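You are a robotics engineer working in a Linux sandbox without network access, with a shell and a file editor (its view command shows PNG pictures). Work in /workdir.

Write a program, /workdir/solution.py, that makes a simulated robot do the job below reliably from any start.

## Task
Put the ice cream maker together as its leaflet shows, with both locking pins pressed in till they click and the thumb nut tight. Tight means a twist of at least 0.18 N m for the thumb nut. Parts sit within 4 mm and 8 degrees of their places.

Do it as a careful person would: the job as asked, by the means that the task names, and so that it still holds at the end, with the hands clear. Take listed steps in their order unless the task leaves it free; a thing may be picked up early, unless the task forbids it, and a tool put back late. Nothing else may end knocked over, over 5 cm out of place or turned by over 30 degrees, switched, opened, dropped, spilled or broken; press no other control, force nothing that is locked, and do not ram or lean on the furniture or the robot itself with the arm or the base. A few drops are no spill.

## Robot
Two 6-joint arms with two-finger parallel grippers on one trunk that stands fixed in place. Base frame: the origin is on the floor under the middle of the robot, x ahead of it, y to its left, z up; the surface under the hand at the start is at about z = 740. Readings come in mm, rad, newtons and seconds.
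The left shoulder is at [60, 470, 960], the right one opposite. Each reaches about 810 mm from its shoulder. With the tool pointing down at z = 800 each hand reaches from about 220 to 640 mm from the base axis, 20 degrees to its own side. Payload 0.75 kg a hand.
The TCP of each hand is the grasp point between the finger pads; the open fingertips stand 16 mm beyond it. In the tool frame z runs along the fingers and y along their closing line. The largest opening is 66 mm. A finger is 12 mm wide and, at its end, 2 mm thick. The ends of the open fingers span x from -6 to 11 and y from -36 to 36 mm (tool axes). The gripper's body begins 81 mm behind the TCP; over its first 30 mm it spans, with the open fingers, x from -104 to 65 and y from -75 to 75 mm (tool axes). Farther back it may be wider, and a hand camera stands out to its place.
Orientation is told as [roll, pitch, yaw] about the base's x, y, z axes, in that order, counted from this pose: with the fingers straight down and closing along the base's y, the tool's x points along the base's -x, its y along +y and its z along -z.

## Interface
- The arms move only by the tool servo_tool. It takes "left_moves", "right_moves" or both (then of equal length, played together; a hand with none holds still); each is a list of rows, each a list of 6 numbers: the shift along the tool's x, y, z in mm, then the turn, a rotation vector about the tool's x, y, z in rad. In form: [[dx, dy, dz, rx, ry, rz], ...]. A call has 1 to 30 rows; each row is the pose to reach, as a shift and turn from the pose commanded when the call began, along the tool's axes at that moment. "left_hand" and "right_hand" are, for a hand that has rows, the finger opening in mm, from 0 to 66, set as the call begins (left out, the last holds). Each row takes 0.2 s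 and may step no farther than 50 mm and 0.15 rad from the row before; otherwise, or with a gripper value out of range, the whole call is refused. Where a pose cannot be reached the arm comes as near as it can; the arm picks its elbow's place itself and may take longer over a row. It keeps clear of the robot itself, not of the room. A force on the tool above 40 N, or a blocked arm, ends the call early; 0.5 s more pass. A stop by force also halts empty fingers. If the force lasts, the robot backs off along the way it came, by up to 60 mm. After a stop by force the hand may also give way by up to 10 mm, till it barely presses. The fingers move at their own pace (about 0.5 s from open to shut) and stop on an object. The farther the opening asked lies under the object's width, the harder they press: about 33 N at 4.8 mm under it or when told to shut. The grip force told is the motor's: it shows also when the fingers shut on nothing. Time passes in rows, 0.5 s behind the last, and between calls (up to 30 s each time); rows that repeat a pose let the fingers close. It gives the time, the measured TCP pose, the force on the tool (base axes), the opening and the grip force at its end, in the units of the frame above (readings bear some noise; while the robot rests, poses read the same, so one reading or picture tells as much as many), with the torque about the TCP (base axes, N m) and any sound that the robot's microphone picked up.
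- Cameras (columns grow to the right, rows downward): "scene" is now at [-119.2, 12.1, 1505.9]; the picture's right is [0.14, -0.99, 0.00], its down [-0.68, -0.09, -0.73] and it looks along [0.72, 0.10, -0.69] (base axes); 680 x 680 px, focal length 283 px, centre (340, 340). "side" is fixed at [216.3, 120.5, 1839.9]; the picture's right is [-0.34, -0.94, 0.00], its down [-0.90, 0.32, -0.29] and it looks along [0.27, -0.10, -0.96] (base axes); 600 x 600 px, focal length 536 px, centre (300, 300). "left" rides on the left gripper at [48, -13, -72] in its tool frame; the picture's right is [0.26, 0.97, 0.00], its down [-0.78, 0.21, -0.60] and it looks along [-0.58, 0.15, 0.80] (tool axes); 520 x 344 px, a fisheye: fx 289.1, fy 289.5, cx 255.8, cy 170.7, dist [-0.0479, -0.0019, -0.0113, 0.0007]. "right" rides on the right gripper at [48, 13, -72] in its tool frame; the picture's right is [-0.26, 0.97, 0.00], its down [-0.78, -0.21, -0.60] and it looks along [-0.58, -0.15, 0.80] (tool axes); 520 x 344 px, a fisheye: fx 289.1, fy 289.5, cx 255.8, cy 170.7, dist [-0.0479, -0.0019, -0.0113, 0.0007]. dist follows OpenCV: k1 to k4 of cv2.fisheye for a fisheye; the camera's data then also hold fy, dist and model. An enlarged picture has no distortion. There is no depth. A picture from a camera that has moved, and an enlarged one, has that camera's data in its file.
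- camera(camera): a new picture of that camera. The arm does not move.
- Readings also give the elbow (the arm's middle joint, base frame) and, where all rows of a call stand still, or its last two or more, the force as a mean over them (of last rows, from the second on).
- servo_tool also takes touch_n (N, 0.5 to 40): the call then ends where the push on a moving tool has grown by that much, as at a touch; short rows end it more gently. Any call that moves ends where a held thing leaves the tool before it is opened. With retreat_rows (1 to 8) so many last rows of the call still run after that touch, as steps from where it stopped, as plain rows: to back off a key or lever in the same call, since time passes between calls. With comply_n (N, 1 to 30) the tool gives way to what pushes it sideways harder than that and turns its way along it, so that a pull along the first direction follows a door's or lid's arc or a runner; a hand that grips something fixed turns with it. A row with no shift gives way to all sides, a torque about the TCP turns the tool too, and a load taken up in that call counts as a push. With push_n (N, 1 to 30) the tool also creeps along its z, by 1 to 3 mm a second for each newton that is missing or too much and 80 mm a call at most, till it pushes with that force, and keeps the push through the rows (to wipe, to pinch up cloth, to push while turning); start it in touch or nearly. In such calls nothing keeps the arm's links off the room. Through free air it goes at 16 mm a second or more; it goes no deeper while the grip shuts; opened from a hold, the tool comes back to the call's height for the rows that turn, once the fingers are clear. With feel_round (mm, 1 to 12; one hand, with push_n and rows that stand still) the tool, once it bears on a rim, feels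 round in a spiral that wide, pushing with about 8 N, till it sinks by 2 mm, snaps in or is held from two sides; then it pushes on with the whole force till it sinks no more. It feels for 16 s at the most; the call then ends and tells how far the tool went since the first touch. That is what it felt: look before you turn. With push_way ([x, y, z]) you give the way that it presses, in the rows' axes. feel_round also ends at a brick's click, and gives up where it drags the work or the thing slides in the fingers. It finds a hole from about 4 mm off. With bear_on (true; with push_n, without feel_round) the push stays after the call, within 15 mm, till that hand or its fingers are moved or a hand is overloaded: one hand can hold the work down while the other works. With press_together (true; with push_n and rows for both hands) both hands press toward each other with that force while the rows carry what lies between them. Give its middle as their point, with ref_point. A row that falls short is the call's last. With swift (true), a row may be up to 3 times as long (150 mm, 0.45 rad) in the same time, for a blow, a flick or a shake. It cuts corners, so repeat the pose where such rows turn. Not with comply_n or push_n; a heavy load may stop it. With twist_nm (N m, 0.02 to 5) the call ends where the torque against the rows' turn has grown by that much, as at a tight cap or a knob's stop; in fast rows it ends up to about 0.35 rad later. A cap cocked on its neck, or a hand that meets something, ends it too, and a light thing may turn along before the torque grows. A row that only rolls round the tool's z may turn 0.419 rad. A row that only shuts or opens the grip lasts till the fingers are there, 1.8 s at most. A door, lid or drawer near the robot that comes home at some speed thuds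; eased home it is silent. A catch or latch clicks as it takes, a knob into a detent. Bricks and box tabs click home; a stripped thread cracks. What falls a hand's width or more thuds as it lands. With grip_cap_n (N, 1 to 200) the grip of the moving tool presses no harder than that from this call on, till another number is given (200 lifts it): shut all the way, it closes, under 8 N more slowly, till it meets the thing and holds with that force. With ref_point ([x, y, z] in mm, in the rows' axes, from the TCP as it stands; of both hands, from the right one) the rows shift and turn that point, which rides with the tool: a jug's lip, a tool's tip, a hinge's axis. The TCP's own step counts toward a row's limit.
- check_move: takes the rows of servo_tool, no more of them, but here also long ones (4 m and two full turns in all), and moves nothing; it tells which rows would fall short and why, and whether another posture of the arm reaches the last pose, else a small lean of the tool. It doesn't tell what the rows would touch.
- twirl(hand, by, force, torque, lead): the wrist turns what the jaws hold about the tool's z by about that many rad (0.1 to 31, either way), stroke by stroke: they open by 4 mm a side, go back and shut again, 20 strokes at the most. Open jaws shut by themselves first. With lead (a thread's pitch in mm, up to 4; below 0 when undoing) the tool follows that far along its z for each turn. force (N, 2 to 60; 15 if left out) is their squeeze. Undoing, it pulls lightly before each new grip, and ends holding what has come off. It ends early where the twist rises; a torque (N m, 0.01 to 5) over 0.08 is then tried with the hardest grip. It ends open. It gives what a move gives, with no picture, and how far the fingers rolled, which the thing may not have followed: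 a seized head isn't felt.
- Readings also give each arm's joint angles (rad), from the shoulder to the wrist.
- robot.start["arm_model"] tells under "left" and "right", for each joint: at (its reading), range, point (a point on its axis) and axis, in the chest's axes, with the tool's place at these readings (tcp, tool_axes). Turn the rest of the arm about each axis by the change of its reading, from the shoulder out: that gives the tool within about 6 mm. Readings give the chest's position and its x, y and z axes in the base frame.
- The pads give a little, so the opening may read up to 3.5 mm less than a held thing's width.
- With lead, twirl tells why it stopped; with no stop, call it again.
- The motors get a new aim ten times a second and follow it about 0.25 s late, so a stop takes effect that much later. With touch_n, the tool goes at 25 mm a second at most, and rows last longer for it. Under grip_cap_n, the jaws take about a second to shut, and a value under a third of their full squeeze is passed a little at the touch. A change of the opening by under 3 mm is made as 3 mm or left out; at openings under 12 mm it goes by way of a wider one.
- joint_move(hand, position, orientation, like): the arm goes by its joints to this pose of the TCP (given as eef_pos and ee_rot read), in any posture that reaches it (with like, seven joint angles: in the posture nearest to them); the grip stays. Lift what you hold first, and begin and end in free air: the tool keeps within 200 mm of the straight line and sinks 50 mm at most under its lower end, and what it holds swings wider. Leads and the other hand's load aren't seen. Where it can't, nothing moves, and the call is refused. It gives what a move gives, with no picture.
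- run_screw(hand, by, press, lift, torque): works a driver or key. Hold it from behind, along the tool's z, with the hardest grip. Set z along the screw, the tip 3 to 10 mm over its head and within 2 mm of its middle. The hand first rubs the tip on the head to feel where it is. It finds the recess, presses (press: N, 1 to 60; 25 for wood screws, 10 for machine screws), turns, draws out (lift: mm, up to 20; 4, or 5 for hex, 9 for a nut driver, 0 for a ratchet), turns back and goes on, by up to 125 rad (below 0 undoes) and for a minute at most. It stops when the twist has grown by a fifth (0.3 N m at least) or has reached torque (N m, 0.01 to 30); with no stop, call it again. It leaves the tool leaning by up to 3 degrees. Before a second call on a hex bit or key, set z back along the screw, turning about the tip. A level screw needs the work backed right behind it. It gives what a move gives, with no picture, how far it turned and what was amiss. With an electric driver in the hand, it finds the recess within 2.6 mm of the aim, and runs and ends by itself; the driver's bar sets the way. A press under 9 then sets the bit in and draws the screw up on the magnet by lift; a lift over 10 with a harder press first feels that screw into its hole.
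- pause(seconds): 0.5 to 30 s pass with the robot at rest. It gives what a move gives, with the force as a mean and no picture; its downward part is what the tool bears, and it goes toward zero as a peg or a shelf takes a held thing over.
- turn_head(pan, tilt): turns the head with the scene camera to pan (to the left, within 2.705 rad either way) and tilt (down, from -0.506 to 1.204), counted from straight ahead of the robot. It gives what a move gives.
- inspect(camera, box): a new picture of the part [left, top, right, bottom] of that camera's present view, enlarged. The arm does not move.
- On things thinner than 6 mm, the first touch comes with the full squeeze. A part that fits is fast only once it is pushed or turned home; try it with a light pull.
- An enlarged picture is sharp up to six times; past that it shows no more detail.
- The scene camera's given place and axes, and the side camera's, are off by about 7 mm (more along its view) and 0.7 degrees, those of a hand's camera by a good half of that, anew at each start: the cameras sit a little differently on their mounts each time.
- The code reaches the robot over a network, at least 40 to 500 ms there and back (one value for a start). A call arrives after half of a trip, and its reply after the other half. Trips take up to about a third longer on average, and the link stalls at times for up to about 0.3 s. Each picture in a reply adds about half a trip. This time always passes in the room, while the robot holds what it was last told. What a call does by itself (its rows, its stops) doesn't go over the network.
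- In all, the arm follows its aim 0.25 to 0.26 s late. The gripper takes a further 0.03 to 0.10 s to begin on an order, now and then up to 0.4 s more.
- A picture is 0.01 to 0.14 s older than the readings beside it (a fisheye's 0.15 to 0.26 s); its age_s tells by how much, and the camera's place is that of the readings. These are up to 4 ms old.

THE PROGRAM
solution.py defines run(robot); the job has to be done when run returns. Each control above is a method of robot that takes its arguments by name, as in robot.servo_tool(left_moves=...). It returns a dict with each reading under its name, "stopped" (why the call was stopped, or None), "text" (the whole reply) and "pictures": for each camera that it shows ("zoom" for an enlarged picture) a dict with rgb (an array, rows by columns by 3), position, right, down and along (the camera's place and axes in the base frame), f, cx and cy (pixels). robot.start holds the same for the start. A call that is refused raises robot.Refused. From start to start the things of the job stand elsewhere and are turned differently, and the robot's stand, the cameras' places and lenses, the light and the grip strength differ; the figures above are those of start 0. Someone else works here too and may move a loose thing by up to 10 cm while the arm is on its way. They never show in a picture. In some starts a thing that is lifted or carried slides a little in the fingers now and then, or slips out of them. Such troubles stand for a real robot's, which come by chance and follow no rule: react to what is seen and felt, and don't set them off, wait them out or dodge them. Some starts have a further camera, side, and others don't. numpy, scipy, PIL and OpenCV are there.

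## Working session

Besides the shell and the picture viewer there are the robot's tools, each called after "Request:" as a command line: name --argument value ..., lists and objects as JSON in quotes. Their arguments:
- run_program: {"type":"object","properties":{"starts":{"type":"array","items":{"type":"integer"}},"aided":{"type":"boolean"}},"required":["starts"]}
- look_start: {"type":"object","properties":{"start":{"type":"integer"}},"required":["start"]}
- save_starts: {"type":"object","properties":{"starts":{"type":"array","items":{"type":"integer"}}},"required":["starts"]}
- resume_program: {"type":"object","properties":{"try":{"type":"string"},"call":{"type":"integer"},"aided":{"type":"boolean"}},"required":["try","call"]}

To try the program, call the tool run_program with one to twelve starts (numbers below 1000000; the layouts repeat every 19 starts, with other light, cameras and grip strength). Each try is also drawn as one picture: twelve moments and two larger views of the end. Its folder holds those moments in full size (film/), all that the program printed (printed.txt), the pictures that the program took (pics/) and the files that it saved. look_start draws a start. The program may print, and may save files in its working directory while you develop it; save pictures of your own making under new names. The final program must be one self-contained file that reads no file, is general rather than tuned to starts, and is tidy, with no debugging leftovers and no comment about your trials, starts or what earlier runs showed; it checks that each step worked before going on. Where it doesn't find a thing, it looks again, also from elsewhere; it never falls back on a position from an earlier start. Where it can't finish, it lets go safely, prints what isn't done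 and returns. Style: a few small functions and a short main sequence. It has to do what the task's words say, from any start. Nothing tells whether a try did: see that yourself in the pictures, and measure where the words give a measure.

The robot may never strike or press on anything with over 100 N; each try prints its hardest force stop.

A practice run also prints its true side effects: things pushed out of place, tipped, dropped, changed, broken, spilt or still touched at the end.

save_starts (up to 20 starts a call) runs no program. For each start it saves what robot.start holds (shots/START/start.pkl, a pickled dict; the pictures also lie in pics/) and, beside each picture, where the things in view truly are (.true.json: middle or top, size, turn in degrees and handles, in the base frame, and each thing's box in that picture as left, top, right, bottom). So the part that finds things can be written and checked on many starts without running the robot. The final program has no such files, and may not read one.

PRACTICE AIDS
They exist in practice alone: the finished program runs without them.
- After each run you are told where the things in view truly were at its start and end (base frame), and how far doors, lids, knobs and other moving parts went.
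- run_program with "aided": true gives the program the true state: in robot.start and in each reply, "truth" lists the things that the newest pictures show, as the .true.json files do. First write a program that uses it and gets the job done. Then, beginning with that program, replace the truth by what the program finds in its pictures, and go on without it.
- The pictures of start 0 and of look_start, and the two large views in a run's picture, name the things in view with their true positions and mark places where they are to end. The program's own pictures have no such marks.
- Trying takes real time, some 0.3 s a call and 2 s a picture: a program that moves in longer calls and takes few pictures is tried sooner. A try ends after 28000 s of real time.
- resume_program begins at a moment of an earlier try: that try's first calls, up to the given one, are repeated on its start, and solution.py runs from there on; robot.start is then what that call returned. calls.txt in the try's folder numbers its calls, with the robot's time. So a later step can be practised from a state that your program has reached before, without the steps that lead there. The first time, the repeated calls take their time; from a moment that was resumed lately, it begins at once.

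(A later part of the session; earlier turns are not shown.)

```bash
cd /workdir && cat src/f_bench.py
```

```text
# ---------------------------------------------------------------- finding things

GOOD_FIT = 0.5
PAD = shift(3, 0, 10)
LENS = [0.0007, -0.0113, -0.0019, -0.0479, 1]
WIDE = [100, 0, 420, 240]
UPRIGHT, FALLEN = [(0, 0)], [(0, 12), (90, 8)]
TILTS = {BAR: [(0, 3), (0, 15)], PIN: [(105, 6), (90, 10), (0, 8)], NUT: [(0, 2), (0, 25)]}
NAMES = {TUB: "tub", CAN: "can", PACK: "ice pack", DASHER: "dasher", LID: "lid", BAR: "cross bar", PIN: "locking pin",
         CRANK: "crank", NUT: "thumb nut", PACK_TRAY: "tray", CAN_TRAY: "tray"}
ON_TABLE = (TUB, PACK_TRAY, CAN_TRAY)


def lift_of(shape):
    """How far over the table a shape's lowest point may lie."""
    return 0 if shape in ON_TABLE else 16 if shape is BAR else 7


def resting_poses(shape, tilts, places):
    """Random poses of a shape with its middle over these places; each tilt is a mean and a deviation in degrees."""
    mean, deviation = np.transpose(tilts)[:, rng.integers(len(tilts), size=1000)]
    yaw, spin = rng.uniform(-np.pi, np.pi, 1000), rng.choice(circle(4), 1000)
    poses = turn(Z, yaw) @ turn(X, rng.normal(mean, deviation) * DEG) @ turn(Z, spin) @ shift(*-shape.middle)
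    poses[:, Z, 3] -= at(poses, shape.skin)[..., Z].min(1)
    poses = np.resize(poses, (len(places), 4, 4))
    poses[:, :3, 3] += np.c_[places, TABLE + rng.uniform(-1, lift_of(shape) + 1, len(places))]
    return poses


class Evidence:
    """What one view tells for or against poses of a shape, leaving out what known things cover."""

    def __init__(self, view, shape, known):
        self.view, self.shape, self.into_view = view, shape, inv(view.pose)
        self.edges = shape.edges[np.argsort(shape.rank)[:150]]
        self.blockers = view.blockers + [(part.shape, self.into_view @ part.pose) for part in known]
        grid = np.mgrid[2:view.size[Y]:4, 2:view.size[X]:4][::-1]
        rays = np.c_[(grid.reshape(2, -1).T - view.centre) / view.focus, np.ones(grid[0].size)]
        reach = (view.pose[Z, 3] - TABLE - 13) / np.maximum(-along(view.pose, rays)[:, 2:], 0.1)
        covered = view.hidden(rays * reach, self.blockers).reshape(grid[0].shape)
        self.free = cv2.dilate(cv2.resize(covered.astype(np.uint8), view.size), np.ones((5, 5))) == 0
        self.clutter = cv2.blur((1 / (1 + (view.distances / 2) ** 2)).mean(0), (41, 41))
        if shape.colour:
            colour = colour_maps(view.rgb)[shape.colour] * self.free
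            size = int(3 * shape.radius * view.focus / np.median(reach))
            self.colour = colour - cv2.blur(colour, (size, size))

    def lookup(self, points):
        pixels, inside = self.view.pixels(points)
        column, row = np.moveaxis(np.rint(pixels).astype(int), -1, 0)
        return (row, column), inside & self.free[row, column]

    def of_colour(self, poses):
        if not self.shape.colour:
            return 0
        where, free = self.lookup(at(self.into_view @ poses, self.shape.spots))
        return ((self.colour[where] - 0.3) * free).mean(1)

    def of_edges(self, poses, blur, count=150):
        agree, shown, points = self.view.agreement(self.edges[:count], self.into_view @ poses, blur)
        where, free = self.lookup(points)
        chance = 0.15 + self.clutter[where] * np.sqrt(blur / 2)
        return ((agree - chance) * shown * free).sum(1) / np.maximum(shown.sum(1), 0.4 * count)

    def of_fit(self, pose):
        """Up to 1 if the shape fits here, and below 0 if it does not; less if little of it shows."""
        pose = self.into_view @ pose
        quality = self.view.fit(self.shape, pose, np.diag(spread(1.5, 2) ** 2), self.blockers)[-1]
        if quality is None:
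            return 0
        shown = self.lookup(outline(self.edges, pose)[0])[1].mean()
        return (quality - 0.55) / 0.45 * min(1, 0.2 + 1.3 * shown)


def detect(views, shape, tilts, known):
    """The pose of a shape that these views speak for most, and how much they do."""
    evidence = [Evidence(view, shape, known) for view in views]
    lift, swing = lift_of(shape), 180 / shape.radius
    step = spread([4, 4, 3], [swing * (tilts != UPRIGHT)] * 2 + [swing])

    def likeliest(places, count):
        poses = resting_poses(shape, tilts, places)
        hints = sum(each.of_colour(poses) if shape.colour else each.of_edges(poses, 10, 30) for each in evidence)
        return poses[np.argsort(-hints)[:count]]

    def score(poses, scale):
        middles, lowest = at(poses, shape.middle), at(poses, shape.skin[::5])[..., Z].min(1)
        clash = sum(np.maximum(0, 2 - part.shape.distance(at(inv(part.pose), middles))) for part in known)
        clash += np.maximum(0, abs(lowest - TABLE - lift / 2) - lift / 2 - (10 if shape in ON_TABLE + (PIN,) else 3))
        return sum(0.6 * each.of_colour(poses) + each.of_edges(poses, max(2, 8 * scale)) for each in evidence) - 0.05 * clash

    def steps(count):
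        return rng.normal(size=(count, 6)) * step @ adjoint(shift(*shape.middle)).T

    places = rng.uniform([180, -620], [700, 620], (100000, 2))
    seen = [view.pixels(at(inv(view.pose), np.c_[places, np.full(len(places), TABLE)]))[1] for view in views]
    places = at(likeliest(places[np.any(seen, 0)], 5000), shape.middle)[:, :2]
    results = []
    while len(places) and len(results) < 8 and not any(support > 0.4 * len(views) for _, support in results):
        pose, value = climb(score, likeliest(rng.normal(places[0], 12, (12000, 2)), 1500), steps, 8)
        results.append((pose, (value + sum(each.of_fit(pose) for each in evidence)) / 2))
        places = places[norm(places - places[0], axis=1) > 25]
    return max(results, key=lambda result: result[1])


# ---------------------------------------------------------------- the work place

ROOM = Shape([block([0, -900, 600], [1000, 900, TABLE], lines="", grain=2000),
              block([-300, -600, 600], [165, 600, 835], lines="", grain=2000),
              block([725, -330, 600], [1000, 330, 1005], lines="", grain=2000)])
BASE = Shape([tube(75, -130, 60, lines="")])
RAISE = np.array([0, -1, 0, 0, 0.8, 0])


def gripper_points(opening):
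    """Points on the gripper, and the room to leave round each: the more, the farther from the tips."""
    points = np.vstack([PALM.skin] + [finger.skin + [0, side * opening / 2, 0] for side, finger in zip((-1, 1), FINGERS)])
    return points, 0.07 * (TIP[0] - points[:, Z])


class Bench:
    """The robot and the things in front of it."""

    def __init__(self, robot):
        self.robot, self.belief, self.parts = robot, Belief(), []
        self.locked, self.missed, self.last_seen = [], [], {}
        self.arms = [Arm(robot, self.belief, name) for name in ("left", "right")]
        self.scene = Body(self.belief, "scene", None, None, given_pose(robot.start["pictures"]["scene"]), spread(7, 0.7))

    @property
    def tub(self):
        return self.parts[0]

    def loose(self, *shapes):
        return [part for part in self.parts if part.shape in shapes and part.parent is None]

    def fitted(self, shape):
        return [part for part in self.parts if part.shape is shape and part.parent in self.parts]

    def forget(self, part):
        self.parts.remove(part)
        self.last_seen[part.shape] = np.r_[part.pose[:2, 3], TABLE]

    def tilts(self, shape):
        """How a part may lean; one that has been lost may have fallen over."""
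        return TILTS.get(shape, UPRIGHT) + FALLEN * (shape in self.last_seen)

    def window(self, camera, points):
        """The box in a camera's picture that holds these points."""
        lens, points = self.robot.start["pictures"][camera.name], at(inv(camera.pose), points)
        angle = np.arctan2(norm(points[:, :2], axis=1), points[:, Z]).clip(0, 1.2)
        radius = angle * np.polyval(LENS, angle ** 2) if "dist" in lens else np.tan(angle)
        pixels = unit(points[:, :2]) * radius[:, None] * lens["f"] + [lens["cx"], lens["cy"]]
        size = np.array(lens["rgb"].shape[1::-1])
        half = np.clip(np.ptp(pixels, axis=0).max() / 2 + 5, size[X] / 12, 125 if "dist" in lens else 300)
        middle = np.clip((pixels.min(0) + pixels.max(0)) / 2, half, size - half)
        return np.r_[middle - half, middle + half].astype(int).tolist()

    def look(self, camera, points=None, keep=False):
        """A view of these points, or a wide one. One to keep stays of use after the camera has moved."""
        box = WIDE if points is None else self.window(camera, points)
        picture = self.robot.inspect(camera=camera.name, box=box)["pictures"]["zoom"]
        for arm in self.arms:
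            if camera is arm.camera:
                arm.joints = arm.solve(given_pose(picture) @ inv(arm.mount))
        if keep:
            camera = Body(self.belief, camera.name, parent=camera)
            camera.attach(None)
        view = View(picture, camera)
        view.blockers = [(shape, inv(view.pose) @ pose) for arm in self.arms for shape, pose in arm.blockers()
                         if shape in FINGERS or arm.name != camera.name]
        return view

    def track(self, view, body, slip=None):
        """Corrects the estimates by where the view shows a body. Gives the quality of the fit.

        A slip is an unseen move, as for Body.loosen, that is allowed for if it explains the view better.
        """
        expected, slopes = self.belief.relation(body, view.camera)
        cover = slopes @ self.belief.cover @ slopes.T + np.diag(spread(0.2, 0.2) ** 2)
        others = [(part.shape, inv(view.pose) @ part.pose) for part in self.parts if part is not body]
        others += [blocker for blocker in view.blockers if blocker[0] is not body.shape]
        *fit, quality = view.fit(body.shape, expected, cover, others)
        if slip and quality is not None and quality < 0.8:
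            *wider, better = view.fit(body.shape, expected, cover + body.doubt(*slip), others)
            if better > max(quality + 0.12, GOOD_FIT + 0.1):
                fit, quality = wider, better
                body.loosen(*slip)
        if quality and quality > GOOD_FIT:
            self.belief.update(body, view.camera, *fit)
        return quality

    def slip(self, part):
        """How a part may move unseen: in the fingers, on the table, or where it sits."""
        for arm in self.arms:
            if part is arm.load:
                return spread([4, 1, 4], [2, 8, 2]), arm.hand.pose @ PAD
        if part.shape in ON_TABLE:
            return spread([8, 8, 0], [0, 0, 4]), part.pose
        if part.shape is DASHER and self.fitted(BAR):
            return spread(1, [0.2, 0.2, 8]), part.pose
        return spread(3, [3, 3, 8]), shift(*at(part.pose, part.shape.middle))

    def watch(self, cameras, parts, points, doubt=0.1):
        """Looks at these points and corrects the parts' poses. Gives each part's best fit."""
        slips = [self.slip(part) for part in parts]
        for part, (deviations, about) in zip(parts, slips):
            part.loosen((0.1 if part.shape in ON_TABLE else doubt) * deviations, about)
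        views = [self.look(camera, points) for camera in cameras]
        return np.max([[self.track(view, *each) or 0 for each in zip(parts, slips)] for view in views], 0)

    def find(self, shape, views):
        """Adds a part of this shape that the views show and that is not known yet; None if there is none."""
        pose, support = detect(views, shape, self.tilts(shape), self.parts)
        if support < 0.15 * len(views) + (0 if shape in ON_TABLE else 0.1):
            return None
        part = Body(self.belief, NAMES[shape], shape)
        self.lay(part, pose)
        self.parts.append(part)
        for view in views:
            self.track(view, part)
        return part

    def relocate(self, thing):
        """Finds the tub or a tray anew if it is no longer where it was."""
        view = self.look(self.scene, around(at(thing.pose, thing.shape.middle), 240))
        if (self.track(view, thing, self.slip(thing)) or 1) < GOOD_FIT:
            others = [part for part in self.loose(*NAMES) if part is not thing]
            pose, support = detect([view], thing.shape, UPRIGHT, others)
            if support > 0.25:
                self.lay(thing, min(pose @ ENDS[:1 + (thing is self.tub)], key=lambda each: norm(each - thing.pose)))
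                self.track(view, thing)

    def lay(self, part, pose):
        """Takes a part to lie at about this pose."""
        tilt = 0.2 if self.tilts(part.shape) == UPRIGHT else 8
        if part.shape in ON_TABLE:
            pose = shift(*pose[:2, 3], TABLE) @ turn(Z, heading_of(pose))
        deviations = spread([10, 10, 0.3] if part.shape in ON_TABLE else 4, [tilt, tilt, 4])
        part.put(pose, None, deviations, shift(*at(pose, part.shape.middle)))

    def clearance(self, poses, points, margins, skip=None):
        """For each pose, the least room that these points have, riding on it, beyond their margins."""
        points = at(poses, points)
        room = ROOM.distance(points)
        things = [(part.shape, part.pose) for part in self.parts if part is not skip]
        for shape, pose in things + [(BASE, arm.shoulder) for arm in self.arms]:
            local = at(inv(pose), points)
            near = ((local > shape.low - 25) & (local < shape.high + 25)).all(-1)
            room[near] = np.minimum(room[near], shape.distance(local[near]))
        return (room - margins).min(-1)

    def travel(self, arm, pose, opening=None):
        """Takes the hand to a pose by the joints, raised on the way as far as need be."""
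        points, margins = gripper_points(max(arm.opening, opening or 0))
        if arm.load:
            points = np.vstack([points, at(arm.load.local, arm.load.shape.skin)])
            margins = np.r_[margins, np.zeros(len(arm.load.shape.skin))]
        start, end, best = arm.joints, arm.joints_for(pose), (np.inf, None)
        for up, down in sorted(itertools.product((0, 0.1, 0.2, 0.35, 0.55), repeat=2), key=sum):
            if up + down >= best[0]:
                break
            path = arm.subdivide(np.array([start, start + up * RAISE, end + down * RAISE, end]), 36, 0.11)
            hands = arm.chain(np.array([(path[:-1] + path[1:]) / 2, path[1:]]) + arm.error(end))[-1].reshape(-1, 4, 4)
            wanted = np.min([norm(hands[:, :3, 3] - place[:3, 3], axis=1) for place in (arm.hand.pose, pose)], 0) / 4
            lack = np.maximum(0, np.minimum(wanted, 18) - self.clearance(hands, points, margins, arm.load))
            best = min(best, (up + down + 0.1 * lack.max(), path[1:]), key=lambda option: option[0])
        arm.move(best[1], opening, 0.7)

    def park(self, arm):
        if not arm.parked():
            self.travel(arm, arm.rest_pose())

    def make_way(self, working):
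        for arm in self.arms:
            if arm is not working:
                self.park(arm)

    def nearest_arm(self, pose):
        return min(self.arms, key=lambda arm: apart(pose, arm.shoulder))

    def survey(self, arm, target, heading, distance):
        """A wide view of a point from as straight above as the arm can, the hand turned to this heading."""
        poses = exp(rng.normal(size=(3000, 6)) * spread(0, [22, 22, 6])) @ turn(Z, heading) @ DOWN
        rays = along(poses @ arm.mount, unit(np.array([0, -0.3, 1])))
        poses[:, :3, 3] = target - distance * rays - at(poses, arm.mount[:3, 3])
        costs = strain(arm.solve(poses)) + 4 * rays[:, Z] + np.maximum(0, 985 - poses[:, Z, 3]) / 5
        self.travel(arm, poses[np.argmin(costs + np.maximum(0, poses[:, X, 3] - 580) / 10)], 66)
        view = self.look(arm.camera, keep=True)
        for thing in self.loose(*ON_TABLE):
            self.track(view, thing)
        return view
```

```bash
cd /workdir && cat src/g_steps.py
```

```text
# ---------------------------------------------------------------- taking hold

STAND_OFF = 50
FINGERTIPS = np.vstack([finger.skin[finger.skin[:, Z] > 3] + [0, side / 100, 0] for side, finger in zip((-1, 1), FINGERS)])
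ROUND, SQUARE = turn(Z, circle(24)), turn(Z, circle(4))


class Grasp:
    """A way to hold a part: the hand's pose on it, its width there, the play for the open fingers, a cost."""

    def __init__(self, pose, width, play, cost):
        self.pose, self.width, self.opening, self.cost = pose, width, min(66, width + 2 * play), cost


def grasps(point, width, yaws, pitches=range(-56, 57, 8), plays=(8, 4), cost=0, pad=PAD):
    """The grasps at a point, turned about the part's axis and leaning about the closing line."""
    return [Grasp(turn(Z, yaw) @ shift(*point) @ turn(Y, pitch * DEG) @ turn(Z, flip) @ DOWN @ inv(pad),
                  width, play, cost + 2 * (pitch / max(pitches)) ** 2 + 2 / play)
            for yaw in yaws for pitch in pitches for flip in circle(2) for play in plays]


GRASPS = {
    TUB: grasps([HOLE_X, 0, 143], 47.5, circle(2), plays=[9]),
    CAN: grasps([0, 34.8, 100], 2.4, circle(24), plays=[8]),
    PACK: grasps([0, 0, 114], 20, [0]) + grasps([0, 0, 112], 46, [np.pi / 2], cost=0.5),
    DASHER: grasps([0, 0, 132], 11.6, circle(24) / 2, plays=[9]),
    LID: grasps([0, 0, 17.5], 29.5, circle(12) / 2, plays=[8]),
    BAR: grasps([0, 0, 8.5], 34.8, [0]),
    PIN: grasps([0, 0, 33.5], 20.4, circle(24) / 2, range(-90, 91, 10), (5, 2.5), -0.5, shift(3.5, 0, 11)),
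    CRANK: grasps([8, 0, 8.5], 19.4, [0]),
    NUT: grasps([0, 0, 11], 26.4, circle(24) / 2, range(-48, 49, 8), (7, 3.5), pad=shift(1.5, 0, 10)),
}
PIN_PICKS = [Grasp(each @ shift(11, 0, 34) @ turn(X, side) @ turn(Y, -np.pi / 2) @ inv(PAD), 15.5, 1.5, 6)
             for each in ROUND for side in (-np.pi / 2, np.pi / 2)]
for height in (7, 13, 19):
    PIN_PICKS += grasps([0, 0, height], 8, circle(24) / 2, (-100, -80, 80, 100), [5], 0, shift(4, 0, 12.5))
PRESSES = [Grasp(each @ shift(z=42) @ turn(Y, pitch * DEG) @ DOWN @ shift(-TIP[2 if pitch < 0 else 1], 0, -TIP[0]),
                 0, 0, (pitch / 15) ** 2) for each in ROUND for pitch in (-25, -15, 15, 25)]
FORKS = [Grasp(shift(57.4, 0, 32) @ turn(Z, yaw * DEG) @ turn(Y, 80 * DEG) @ each @ DOWN @ inv(PAD), 22.4, 8, (yaw / 40) ** 2)
         for yaw in range(-40, 41, 10) for each in ENDS]


def tightness(room):
    """A cost for little room."""
    return 2 * np.exp(-np.maximum(room, 0) / 2) + 5 * np.maximum(-room, 0)


def reach_costs(arm, hands, rise):
    """What it costs the arm to bring the hand to these poses along its axis, and up or down by rise."""
    poses = hands, hands @ shift(z=-STAND_OFF), shift(z=rise) @ hands
    return np.max([strain(arm.solve(each) - arm.errors[:6]) for each in poses], 0)


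def room_cost(bench, hand, opening, rise, skip):
    poses = np.array([hand, hand @ shift(z=-12), hand @ shift(z=-30), shift(z=rise) @ hand])
    return tightness(bench.clearance(poses, *gripper_points(opening), skip).min())


class Plan:
    """The cheapest grasp of a part and goal pose for it, and their cost. Grasps like failed ones cost more."""

    def __init__(self, bench, arm, part, goals, rise, options=None):
        options = options or GRASPS[part.shape]
        poses = np.array([grasp.pose for grasp in options])
        takes, puts = part.pose @ poses, goals[:, None] @ poses
        costs = reach_costs(arm, takes, min(rise, 40)) + [grasp.cost for grasp in options]
        costs += 8 * np.maximum(0, -(poses @ arm.mount)[:, Z, Z] - 0.82)
        costs += sum(4 * (norm(at(takes - missed, [0, 0, -40]), axis=1) < 12) for missed in bench.missed)
        costs = costs + reach_costs(arm, puts, rise) + 0.05 * abs(arm.solve(puts)[..., 5] - arm.solve(takes)[:, 5])
        openings = np.array([grasp.opening for grasp in options])[:, None, None]
        tips = tightness(bench.clearance(takes, FINGERTIPS + np.sign(FINGERTIPS) * [0, 0.5, 0] * openings, 0))
        costs, checked, self.cost, self.arm, self.part = costs + tips, set(), np.inf, arm, part
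        for _ in range(1200):
            goal, k = np.unravel_index(costs.argmin(), costs.shape)
            if costs[goal, k] > 0.9 * self.cost:
                break
            if k not in checked:
                checked.add(k)
                costs[:, k] += room_cost(bench, takes[k], options[k].opening, min(rise, 40), None) - tips[k]
            if costs[goal, k] < self.cost:
                cost = costs[goal, k] + room_cost(bench, puts[goal, k], options[k].width + 8, rise, part)
                if cost < self.cost:
                    self.cost, self.grasp, self.goal = cost, options[k], goals[goal]
                costs[goal, k] = np.inf

    def hand_at(self, distance):
        return self.part.pose @ self.grasp.pose @ shift(z=-distance)


def cheapest(plans):
    plan = min(plans, key=lambda plan: plan.cost)
    if plan.cost > 100:
        raise Trouble(f"the {plan.part.name} is out of reach")
    return plan


def sight(bench, plan, radius):
    """Makes sure that the hand's camera shows the part about where it is thought to be."""
    part = plan.part
    points = np.r_[at(part.pose, part.shape.skin), around(at(part.pose, part.shape.middle), radius)]
    landmarks = [thing for thing in bench.loose(*ON_TABLE) if thing is not part and apart(thing.pose, part.pose) < 180]
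    if bench.watch([plan.arm.camera], landmarks + [part], points, 0.25)[-1] < GOOD_FIT:
        if part.shape not in ON_TABLE and part.parent is None:
            bench.forget(part)
        raise Trouble(f"the {part.name} is not where it was")


def stand_off(bench, plan):
    """Brings the open hand before a part and looks at it. Tells whether it was close to where it was expected."""
    bench.make_way(plan.arm)
    hand = plan.hand_at(STAND_OFF)
    bench.travel(plan.arm, hand, plan.grasp.opening)
    expected = at(plan.part.pose, plan.part.shape.skin)
    sight(bench, plan, 45)
    return norm(at(plan.part.pose, plan.part.shape.skin) - expected, axis=1).max() < 5


def close_in(bench, plan):
    """Brings the open fingers round the part."""
    arm = plan.arm
    arm.go(plan.hand_at(22))
    sight(bench, plan, 30)
    bench.missed.append(plan.hand_at(0))
    arm.home_in(plan.hand_at(0))


def take(bench, plan):
    """Closes the hand on the part."""
    arm, part = plan.arm, plan.part
    close_in(bench, plan)
    arm.grip(0)
    if arm.opening < 1 or abs(arm.opening - plan.grasp.width) > 2.5:
        raise Trouble(f"the {part.name} is not well in the hand")
    bench.missed.pop()
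    part.attach(arm.hand)
    part.loosen(spread(1.5, 3), arm.hand.pose @ PAD)
    arm.load, arm.unloaded_lags = part, arm.lags.copy()


def withdraw(arm):
    """Opens the hand a little and draws it back."""
    arm.go(arm.hand.pose, opening=min(66, arm.opening + 10), learn=0)
    arm.go(arm.hand.pose @ shift(z=-STAND_OFF))


def let_go(arm, parent):
    """What the hand held now rests on the parent."""
    part, arm.load, arm.lags = arm.load, None, arm.unloaded_lags
    part.attach(parent)
    withdraw(arm)


# ---------------------------------------------------------------- fitting in

class Insertion:
    """Brings a part straight down to its seat, a pose on a base."""

    def __init__(self, bench, arm, part, base, goal):
        self.bench, self.arm, self.part, self.base = bench, arm, part, base
        self.seat, self.offset = inv(base.pose) @ goal, EYE

    def hand_at(self, height):
        return self.base.pose @ shift(z=height) @ self.offset @ self.seat @ inv(self.part.local)

    def miss(self):
        """How far the part is from its aim: sideways and in height."""
        x, y, z = (inv(self.base.pose @ self.offset @ self.seat) @ self.part.pose)[:3, 3]
        return np.hypot(x, y), z

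    def look(self, doubt=0.1):
        parts = list(dict.fromkeys([self.bench.tub, self.base, self.part]))
        points = np.r_[at(self.part.pose, self.part.shape.skin), around(self.part.pose[:3, 3], 55)]
        fits = self.bench.watch([self.arm.camera, self.bench.scene], parts, points, doubt)
        if fits[0] < GOOD_FIT:
            raise Trouble("the tub is not where it was")
        if fits[-1] < GOOD_FIT:
            if self.part is not self.arm.load:
                self.bench.forget(self.part)
            raise Trouble(f"the {self.part.name} is not where it should be")

    def hover(self, height):
        self.bench.travel(self.arm, self.hand_at(height))
        self.look(0.3)

    def aim(self, height, play):
        for _ in range(5):
            if self.miss()[0] < play and abs(self.miss()[1] - height) < 2.5:
                break
            self.arm.go(self.hand_at(height), 8)

    def sink(self, end, push=5.5):
        """Goes down in short steps, unless the part bears on something. Tells whether it got to this height."""
        height = self.miss()[1]
        while end < self.miss()[1] < height + push:
            height -= 3
            self.arm.go(self.hand_at(height), learn=0)
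        return self.miss()[1] <= end

    def enter(self, gate, play, depth=4):
        """Gets the part past a height at which it meets a rim, trying round the aim if it bears there."""
        for attempt in range(12):
            if attempt or self.miss()[1] > gate + 8:
                self.arm.go(self.hand_at(gate + 6), 8)
                self.look()
            if attempt > 1:
                self.offset = shift(*at(turn(Z, 2.4 * attempt), [0.5 * np.sqrt(attempt - 1), 0, 0]))
            self.aim(gate + 4, play)
            if self.sink(gate - depth):
                return
        raise Trouble(f"the {self.part.name} does not go in")

    def settle(self, proud=0):
        """Lowers the part till it rests, lets go, and makes sure that it sits on its seat or this much over it."""
        if self.miss()[1] > 8:
            self.arm.go(self.hand_at(5), 5, learn=0)
        self.sink(-4, 4)
        let_go(self.arm, self.base)
        self.offset = EYE
        self.look(0.4)
        sideways, height = self.miss()
        if sideways > 3.5 + proud / 3 or height > 3.5 + proud or self.part.pose[Z, Z] < np.cos(12 * DEG):
            self.part.attach(None)
            raise Trouble(f"the {self.part.name} does not sit in its place")
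```

```bash
cd /workdir && cat src/h_job.py
```

```text
# ---------------------------------------------------------------- fetching

STOCK = {PACK_TRAY: [BAR, PACK, PACK, PACK, PACK, NUT, PIN, PIN], CAN_TRAY: [CAN, LID, CRANK, DASHER]}
AWKWARD = 7


def region(y_from, y_to):
    return [[x, y, z] for x, z in ((210, TABLE), (680, TABLE), (680, TABLE + 150)) for y in (y_from, y_to)]


def search(bench, shape, places):
    """Looks for a thing round each of these places in turn, from several sides."""
    for place in places:
        arm = bench.nearest_arm(shift(*place))
        bench.make_way(None)
        views = [bench.look(bench.scene, around(place, 190))]
        for heading in (-1.2, 0.8, -0.2):
            views.append(bench.survey(arm, place, heading * arm.side, 330))
            part = len(views) > 2 and bench.find(shape, views)
            if part:
                return part
    raise Trouble(f"no {NAMES[shape]} is to be seen")


def likely_places(bench, shape):
    """Where a part was seen last, its tray, and all round that."""
    tray, = bench.loose(*[tray for tray in STOCK if shape in STOCK[tray]])
    places = [tray.pose[:3, 3] + [x, y, 0] for x, y in ((0, 0), (-150, 0), (120, 0), (0, 170), (0, -170))]
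    return [bench.last_seen[shape]] + places if shape in bench.last_seen else places


def spare_places(bench, arm, part):
    """Poses with room round them in which to put a part down on a tray; a pin's head points to the shoulder."""
    tray = min(bench.loose(*STOCK), key=lambda tray: apart(tray.pose, arm.shoulder))
    spots = tray.pose @ np.array([shift(x, y, TRAY_FLOOR) for x in range(-90, 91, 15) for y in range(-90, 91, 15)])
    rooms = bench.clearance(spots, np.vstack([ring(radius, 12, 20) for radius in (12, 26, 40)]), 0, part)
    spot = spots[np.argmin(tightness(rooms / 2) + abs(apart(spots, arm.shoulder) - 400) / 300)]
    poses = turn(Z, circle(8))
    if part.shape is PIN:
        headings = np.arctan2(*(arm.shoulder - spot)[[Y, X], 3]) + np.array([[-0.9], [0], [0.9]])
        poses = (turn(Z, headings) @ turn(Y, np.pi / 2) @ ROUND[::2]).reshape(-1, 4, 4)
    poses = poses @ shift(*-part.shape.middle)
    return shift(*spot[:3, 3] - [0, 0, at(poses[0], part.shape.skin)[:, Z].min()]) @ poses


def put_aside(bench, arm, goal):
    job = Insertion(bench, arm, arm.load, bench.tub, goal)
    bench.travel(arm, job.hand_at(45))
    arm.go(job.hand_at(20))
    job.sink(-4, 4)
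    let_go(arm, None)
    bench.lay(job.part, goal)


def lift(bench, arm):
    """Raises what the hand holds clear of what stands round it."""
    lowest = at(arm.load.pose, arm.load.shape.skin)[:, Z].min()
    over_tub = apart(arm.load.pose, bench.tub.pose) < 115
    arm.go(shift(z=max(10, TABLE + (205 if over_tub else 55) - lowest)) @ arm.hand.pose, learn=0.8)


def fetch(bench, shape, goals, rise):
    """Takes up a part of this shape, first laying it better if need be. Gives the arm and the goal that suits the hold."""
    for attempt in range(6):
        parts = bench.loose(shape) or [search(bench, shape, likely_places(bench, shape))]
        direct = min((Plan(bench, bench.nearest_arm(part.pose), part, goals, rise) for part in parts), key=lambda plan: plan.cost)
        plan, arm = direct, direct.arm
        if direct.cost > AWKWARD:
            options = GRASPS[shape] + PIN_PICKS * (shape is PIN)
            aside = Plan(bench, arm, direct.part, spare_places(bench, arm, direct.part), 40, options)
            plan = aside if aside.cost + 1 + attempt < direct.cost else direct
        if stand_off(bench, cheapest([plan])) or attempt > 1:
            take(bench, plan)
            lift(bench, arm)
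            if plan is direct:
                return arm, plan.goal
            put_aside(bench, arm, plan.goal)
    raise Trouble(f"the {NAMES[shape]} could not be taken")


# ---------------------------------------------------------------- the job

CAN_FLOOR = FLOOR + 4
NUT_SEAT = 161
NUT_LEAD = 1
SWING = 2.6
SNUG, TIGHT, FIRM = 0.1, 0.22, 0.28
MOST_TROUBLES = 20


def take_stock(bench):
    """Finds the tub, the trays and the parts, and on the way learns the errors of arms and cameras."""
    bench.parts.clear()
    for arm in bench.arms:
        arm.reset()
    view = bench.look(bench.scene, region(-180, 200))
    tub = bench.find(TUB, [view]) or search(bench, TUB, [np.array([450, y, TABLE]) for y in (60, -60, 250, -250)])
    for arm, (tray, shapes) in zip(bench.arms, STOCK.items()):
        beside = tub.pose[Y, 3] + arm.side * np.array([90, 280, 480])
        views = [bench.look(bench.scene, region(*beside[::2]))]
        first = bench.survey(arm, at(tub.pose, [0, 0, 70]), -0.8 * arm.side, 300)
        for finger in arm.fingers:
            bench.track(first, finger)
        tray = bench.find(tray, views) or search(bench, tray, [np.array([450, y, TABLE]) for y in beside[1:]])
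        for heading, ahead in ((-1.4, -60), (1.0, 0), (-0.3, 100)):
            views.append(bench.survey(arm, tray.pose[:3, 3] + [ahead, 0, 20], heading * arm.side, 370))
        bench.make_way(None)
        for shape in shapes:
            bench.find(shape, views)


def draw_near(bench):
    """Slides the tub by a bracket to where both hands reach over it, keeping clear of the other things."""
    tub = bench.tub
    ends = np.array([shift(x, y) for x in range(300, 400, 15) for y in range(-90, 91, 15)])
    ends = np.r_[[tub.pose], ends @ shift(*-tub.pose[:2, 3]) @ tub.pose]
    skin = TUB.skin[(TUB.skin[:, Z] > 5) & (norm(TUB.skin[:, :2], axis=1) > 85)]
    costs = np.max([apart(ends, arm.shoulder) for arm in bench.arms], 0) / 20
    if costs[0] < costs.min() + 1.5:
        return
    costs[1:] += [1 + tightness(bench.clearance(line(tub.pose, end, 15)[1:] @ shift(z=5), skin, 0, tub).min(initial=25) / 3)
                  for end in ends[1:]]
    if costs.argmin():
        plan = cheapest(Plan(bench, arm, tub, ends[[costs.argmin()]], 0) for arm in bench.arms)
        stand_off(bench, plan)
        take(bench, plan)
        plan.arm.go(plan.goal @ inv(tub.local), 8, learn=0)
        let_go(plan.arm, None)
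        bench.lay(tub, tub.pose)
        if bench.watch([plan.arm.camera, bench.scene], [tub], at(tub.pose, TUB.skin))[0] < GOOD_FIT:
            raise Trouble("the tub has not come along")


def start_insertion(bench, shape, base, seats, height):
    arm, goal = fetch(bench, shape, base.pose @ seats.reshape(-1, 4, 4), height)
    job = Insertion(bench, arm, arm.load, base, goal)
    job.hover(height)
    return job


def vacant(bench, shape, seats):
    """Those seats on the tub that no part of this shape has taken."""
    return np.array([seat for seat in seats if all(apart(part.local, seat) > 40 for part in bench.fitted(shape))])


def fit_can(bench):
    job = start_insertion(bench, CAN, bench.tub, shift(z=FLOOR) @ ROUND, 135)
    job.enter(71, 2.5)
    job.enter(29.5, 1)
    job.settle()


def fit_pack(bench):
    job = start_insertion(bench, PACK, bench.tub, shift(z=FLOOR) @ vacant(bench, PACK, POCKETS)[:, None] @ ENDS, 135)
    job.enter(71, 1.2, 8)
    job.settle()


def fit_dasher(bench):
    job = start_insertion(bench, DASHER, bench.tub, shift(z=CAN_FLOOR) @ ENDS, 135)
    job.enter(111, 0.8)
    job.enter(26.5, 1)
    job.settle()


def over_shaft(bench, shape, seats, plays):
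    """Threads a part over the dasher's shaft; from then on it aims for its seat on the tub."""
    tub, dasher = bench.tub, bench.fitted(DASHER)[0]
    arm, goal = fetch(bench, shape, tub.pose @ seats, 210 - seats[0, Z, 3])
    seat = inv(tub.pose) @ goal
    level = seat[Z, 3] - CAN_FLOOR
    job = Insertion(bench, arm, arm.load, dasher, shift(*at(dasher.pose, [0, 0, level]) - goal[:3, 3]) @ goal)
    job.hover(190 - level)
    for gate, play in zip((171, 159.4, 149.4), plays):
        job.enter(gate - level, play)
    return Insertion(bench, arm, arm.load, tub, tub.pose @ seat)


def fit_lid(bench):
    job = over_shaft(bench, LID, shift(z=FLOOR + 109) @ ROUND, (2, 1, 0.8))
    job.enter(5.5, 0.7, 3.5)
    job.settle()


def fit_bar(bench):
    job = over_shaft(bench, BAR, shift(z=SEAT) @ ENDS, (2, 0.8, 0.6))
    job.enter(7.7, 0.8)
    job.settle()


def press_home(bench, pin):
    """Presses a pin in with the edge of the shut fingertips, till it clicks or is seen to be down."""
    seat = shift(np.sign(pin.local[X, 3]) * HOLE_X, 0, SEAT - 15) @ turn(Z, heading_of(pin.local))
    plan = cheapest(Plan(bench, arm, pin, bench.tub.pose @ seat[None], 0, PRESSES) for arm in bench.arms)
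    arm, top = plan.arm, np.array([0, 0, PIN.high[Z]])
    job = Insertion(bench, arm, pin, bench.tub, plan.goal)
    bench.make_way(arm)
    for _ in range(3):
        bench.travel(arm, shift(z=35) @ bench.tub.pose @ seat @ plan.grasp.pose, 0)
        job.look()
        if job.miss()[1] < 2:
            return bench.locked.append(pin)
        home = bench.tub.pose @ seat
        for height, learn in ((8, 0.4), (8, 0.4), (3, 0), (3, 0), (-1, 0)):
            arm.go(shift(*at(pin.pose, top) - at(home, top - [0, 0, height])) @ home @ plan.grasp.pose, 6, learn=learn)
        if arm.press(home @ plan.grasp.pose, at(inv(plan.grasp.pose), top)):
            pin.put(home, bench.tub, spread(0.5, 1))
        arm.go(shift(z=25) @ home @ plan.grasp.pose, learn=0)
    raise Trouble("a locking pin does not click")


def fit_pin(bench):
    if len(bench.fitted(PIN)) == len(bench.locked):
        holes = vacant(bench, PIN, ENDS @ shift(HOLE_X, 0, SEAT - 15))
        job = start_insertion(bench, PIN, bench.tub, holes[:, None] @ ROUND, 50)
        job.enter(26.7, 0.8)
        job.enter(15, 0.6, 4.3)
        job.settle(proud=9)
    press_home(bench, next(pin for pin in bench.fitted(PIN) if pin not in bench.locked))


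def fit_crank(bench):
    """Sets the crank on the shaft's square, along the bar and with its handle towards the right arm."""
    dasher = bench.fitted(DASHER)[0]
    seats = [seat for seat in shift(z=149.4) @ SQUARE if abs((dasher.local @ seat)[X, X]) > 0.7]
    job = start_insertion(bench, CRANK, dasher, min(seats, key=lambda seat: (dasher.pose @ seat)[:2, X] @ [0.64, 0.77]), 45)
    job.enter(21.6, 1.2)
    job.enter(10, 0.5)
    job.settle()


def hold_crank(bench, arm):
    """Sets the fingers loosely round the crank's handle, so that it cannot turn."""
    crank, = bench.fitted(CRANK)
    fork = cheapest([Plan(bench, arm, crank, crank.pose[None], 0, FORKS)])
    stand_off(bench, fork)
    close_in(bench, fork)
    arm.grip(fork.grasp.width + 2)


def over_nut(job, height=0):
    """The hand's pose at the start of a stroke, with the fingertips well clear of the crank."""
    joints = np.r_[job.arm.joints_for(job.base.pose @ job.seat @ shift(z=21.5 + height) @ DOWN)[:5], -SWING]
    return job.arm.chain(joints + job.arm.error(joints))[-1] @ job.arm.hand.local


def stroke(arm, free, friction):
    """Turns the nut at once by the angle that surely runs free, then step by step. Gives the highest twist."""
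    arm.grip(0)
    if abs(arm.opening - 26) > 3:
        raise Trouble("the thumb nut is not between the fingers")
    twists = [arm.roll(min(free - SWING, SWING)) - friction if free > 0.5 else 0]
    while arm.command[5] < SWING - 0.2 and max(twists) < FIRM and sum(twist > SNUG for twist in twists) < 8:
        twists.append(arm.roll(arm.command[5] + (0.4 if twists[-1] < SNUG else 0.07)) - friction)
    arm.grip(35)
    return max(twists)


def tighten(bench, nut):
    """Screws the nut down till two strokes have met the twist that is asked for."""
    arm, holder = bench.arms
    hold_crank(bench, holder)
    job = Insertion(bench, arm, nut, nut.parent, nut.parent.pose @ shift(z=NUT_SEAT))
    bench.travel(arm, over_nut(job, 50), 35)
    job.look()
    friction = np.mean([arm.roll(angle - SWING) for angle in (0.4, 0.8, 1.2, 1.6)])
    free, twists = (job.miss()[1] - 2.5) * 2 * np.pi / NUT_LEAD, []
    arm.roll(-SWING)
    for height in (25, 12, 5):
        arm.go(over_nut(job, height), 8, learn=0.7)
    while len(twists) < 14 and sum(twist > TIGHT for twist in twists) < 2:
        arm.roll(-SWING)
        arm.home_in(over_nut(job))
        twists.append(stroke(arm, free - 2 * SWING * len(twists), friction))
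    arm.go(arm.hand.pose @ shift(z=-STAND_OFF))
    withdraw(holder)
    nut.put(job.base.pose @ job.seat, job.base, spread([0.5, 0.5, 2], 1))
    job.look()
    if max(twists) < TIGHT or job.miss()[1] > 2:
        raise Trouble("the thumb nut is not tight")
    bench.locked.append(nut)


def fit_nut(bench):
    if not bench.fitted(NUT):
        job = start_insertion(bench, NUT, bench.fitted(DASHER)[0], shift(z=NUT_SEAT) @ ROUND, 60)
        job.enter(10, 0.5, 3.5)
        job.settle(proud=5)
    tighten(bench, bench.fitted(NUT)[0])


def free_hand(bench, arm):
    """Puts down what the hand still holds, and takes it out of the way."""
    if arm.load and arm.load is not bench.tub and arm.grip(0) and arm.opening > 1:
        lift(bench, arm)
        places = spare_places(bench, arm, arm.load)
        hold = Grasp(inv(arm.load.local), arm.opening, 5, 0)
        put_aside(bench, arm, Plan(bench, arm, arm.load, places, 40, [hold]).goal)
    elif arm.load:
        part = arm.load
        let_go(arm, None)
        bench.lay(part, part.pose) if part is bench.tub else bench.forget(part)
    elif not arm.parked():
        withdraw(arm)
    bench.park(arm)
    arm.reset()


def recover(bench):
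    """Frees both hands, and finds the tub and the trays anew if they were moved."""
    for arm in bench.arms:
        for _ in range(3):
            with contextlib.suppress(Trouble):
                free_hand(bench, arm)
                break
    for thing in bench.loose(*ON_TABLE):
        bench.relocate(thing)


LEAFLET = [(CAN, 1, fit_can), (PACK, 4, fit_pack), (DASHER, 1, fit_dasher), (LID, 1, fit_lid), (BAR, 1, fit_bar),
           (PIN, 2, fit_pin), (CRANK, 1, fit_crank), (NUT, 1, fit_nut)]


def undone(bench):
    """The leaflet's steps that are still to do, by the name of their part."""
    def done(shape):
        return sum(part in bench.locked or shape not in (PIN, NUT) for part in bench.fitted(shape))
    return {NAMES[shape]: step for shape, count, step in LEAFLET if done(shape) < count}


def assemble(bench):
    if len(bench.loose(*ON_TABLE)) < len(ON_TABLE):
        take_stock(bench)
    while undone(bench):
        draw_near(bench)
        step, *_ = undone(bench).values()
        step(bench)
    bench.make_way(None)


def run(robot):
    bench = Bench(robot)
    for _ in range(MOST_TROUBLES):
        try:
            return assemble(bench)
        except Trouble as trouble:
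            print("Trying again:", trouble)
            recover(bench)
    if undone(bench):
        print("Not fitted:", ", ".join(undone(bench)))
```

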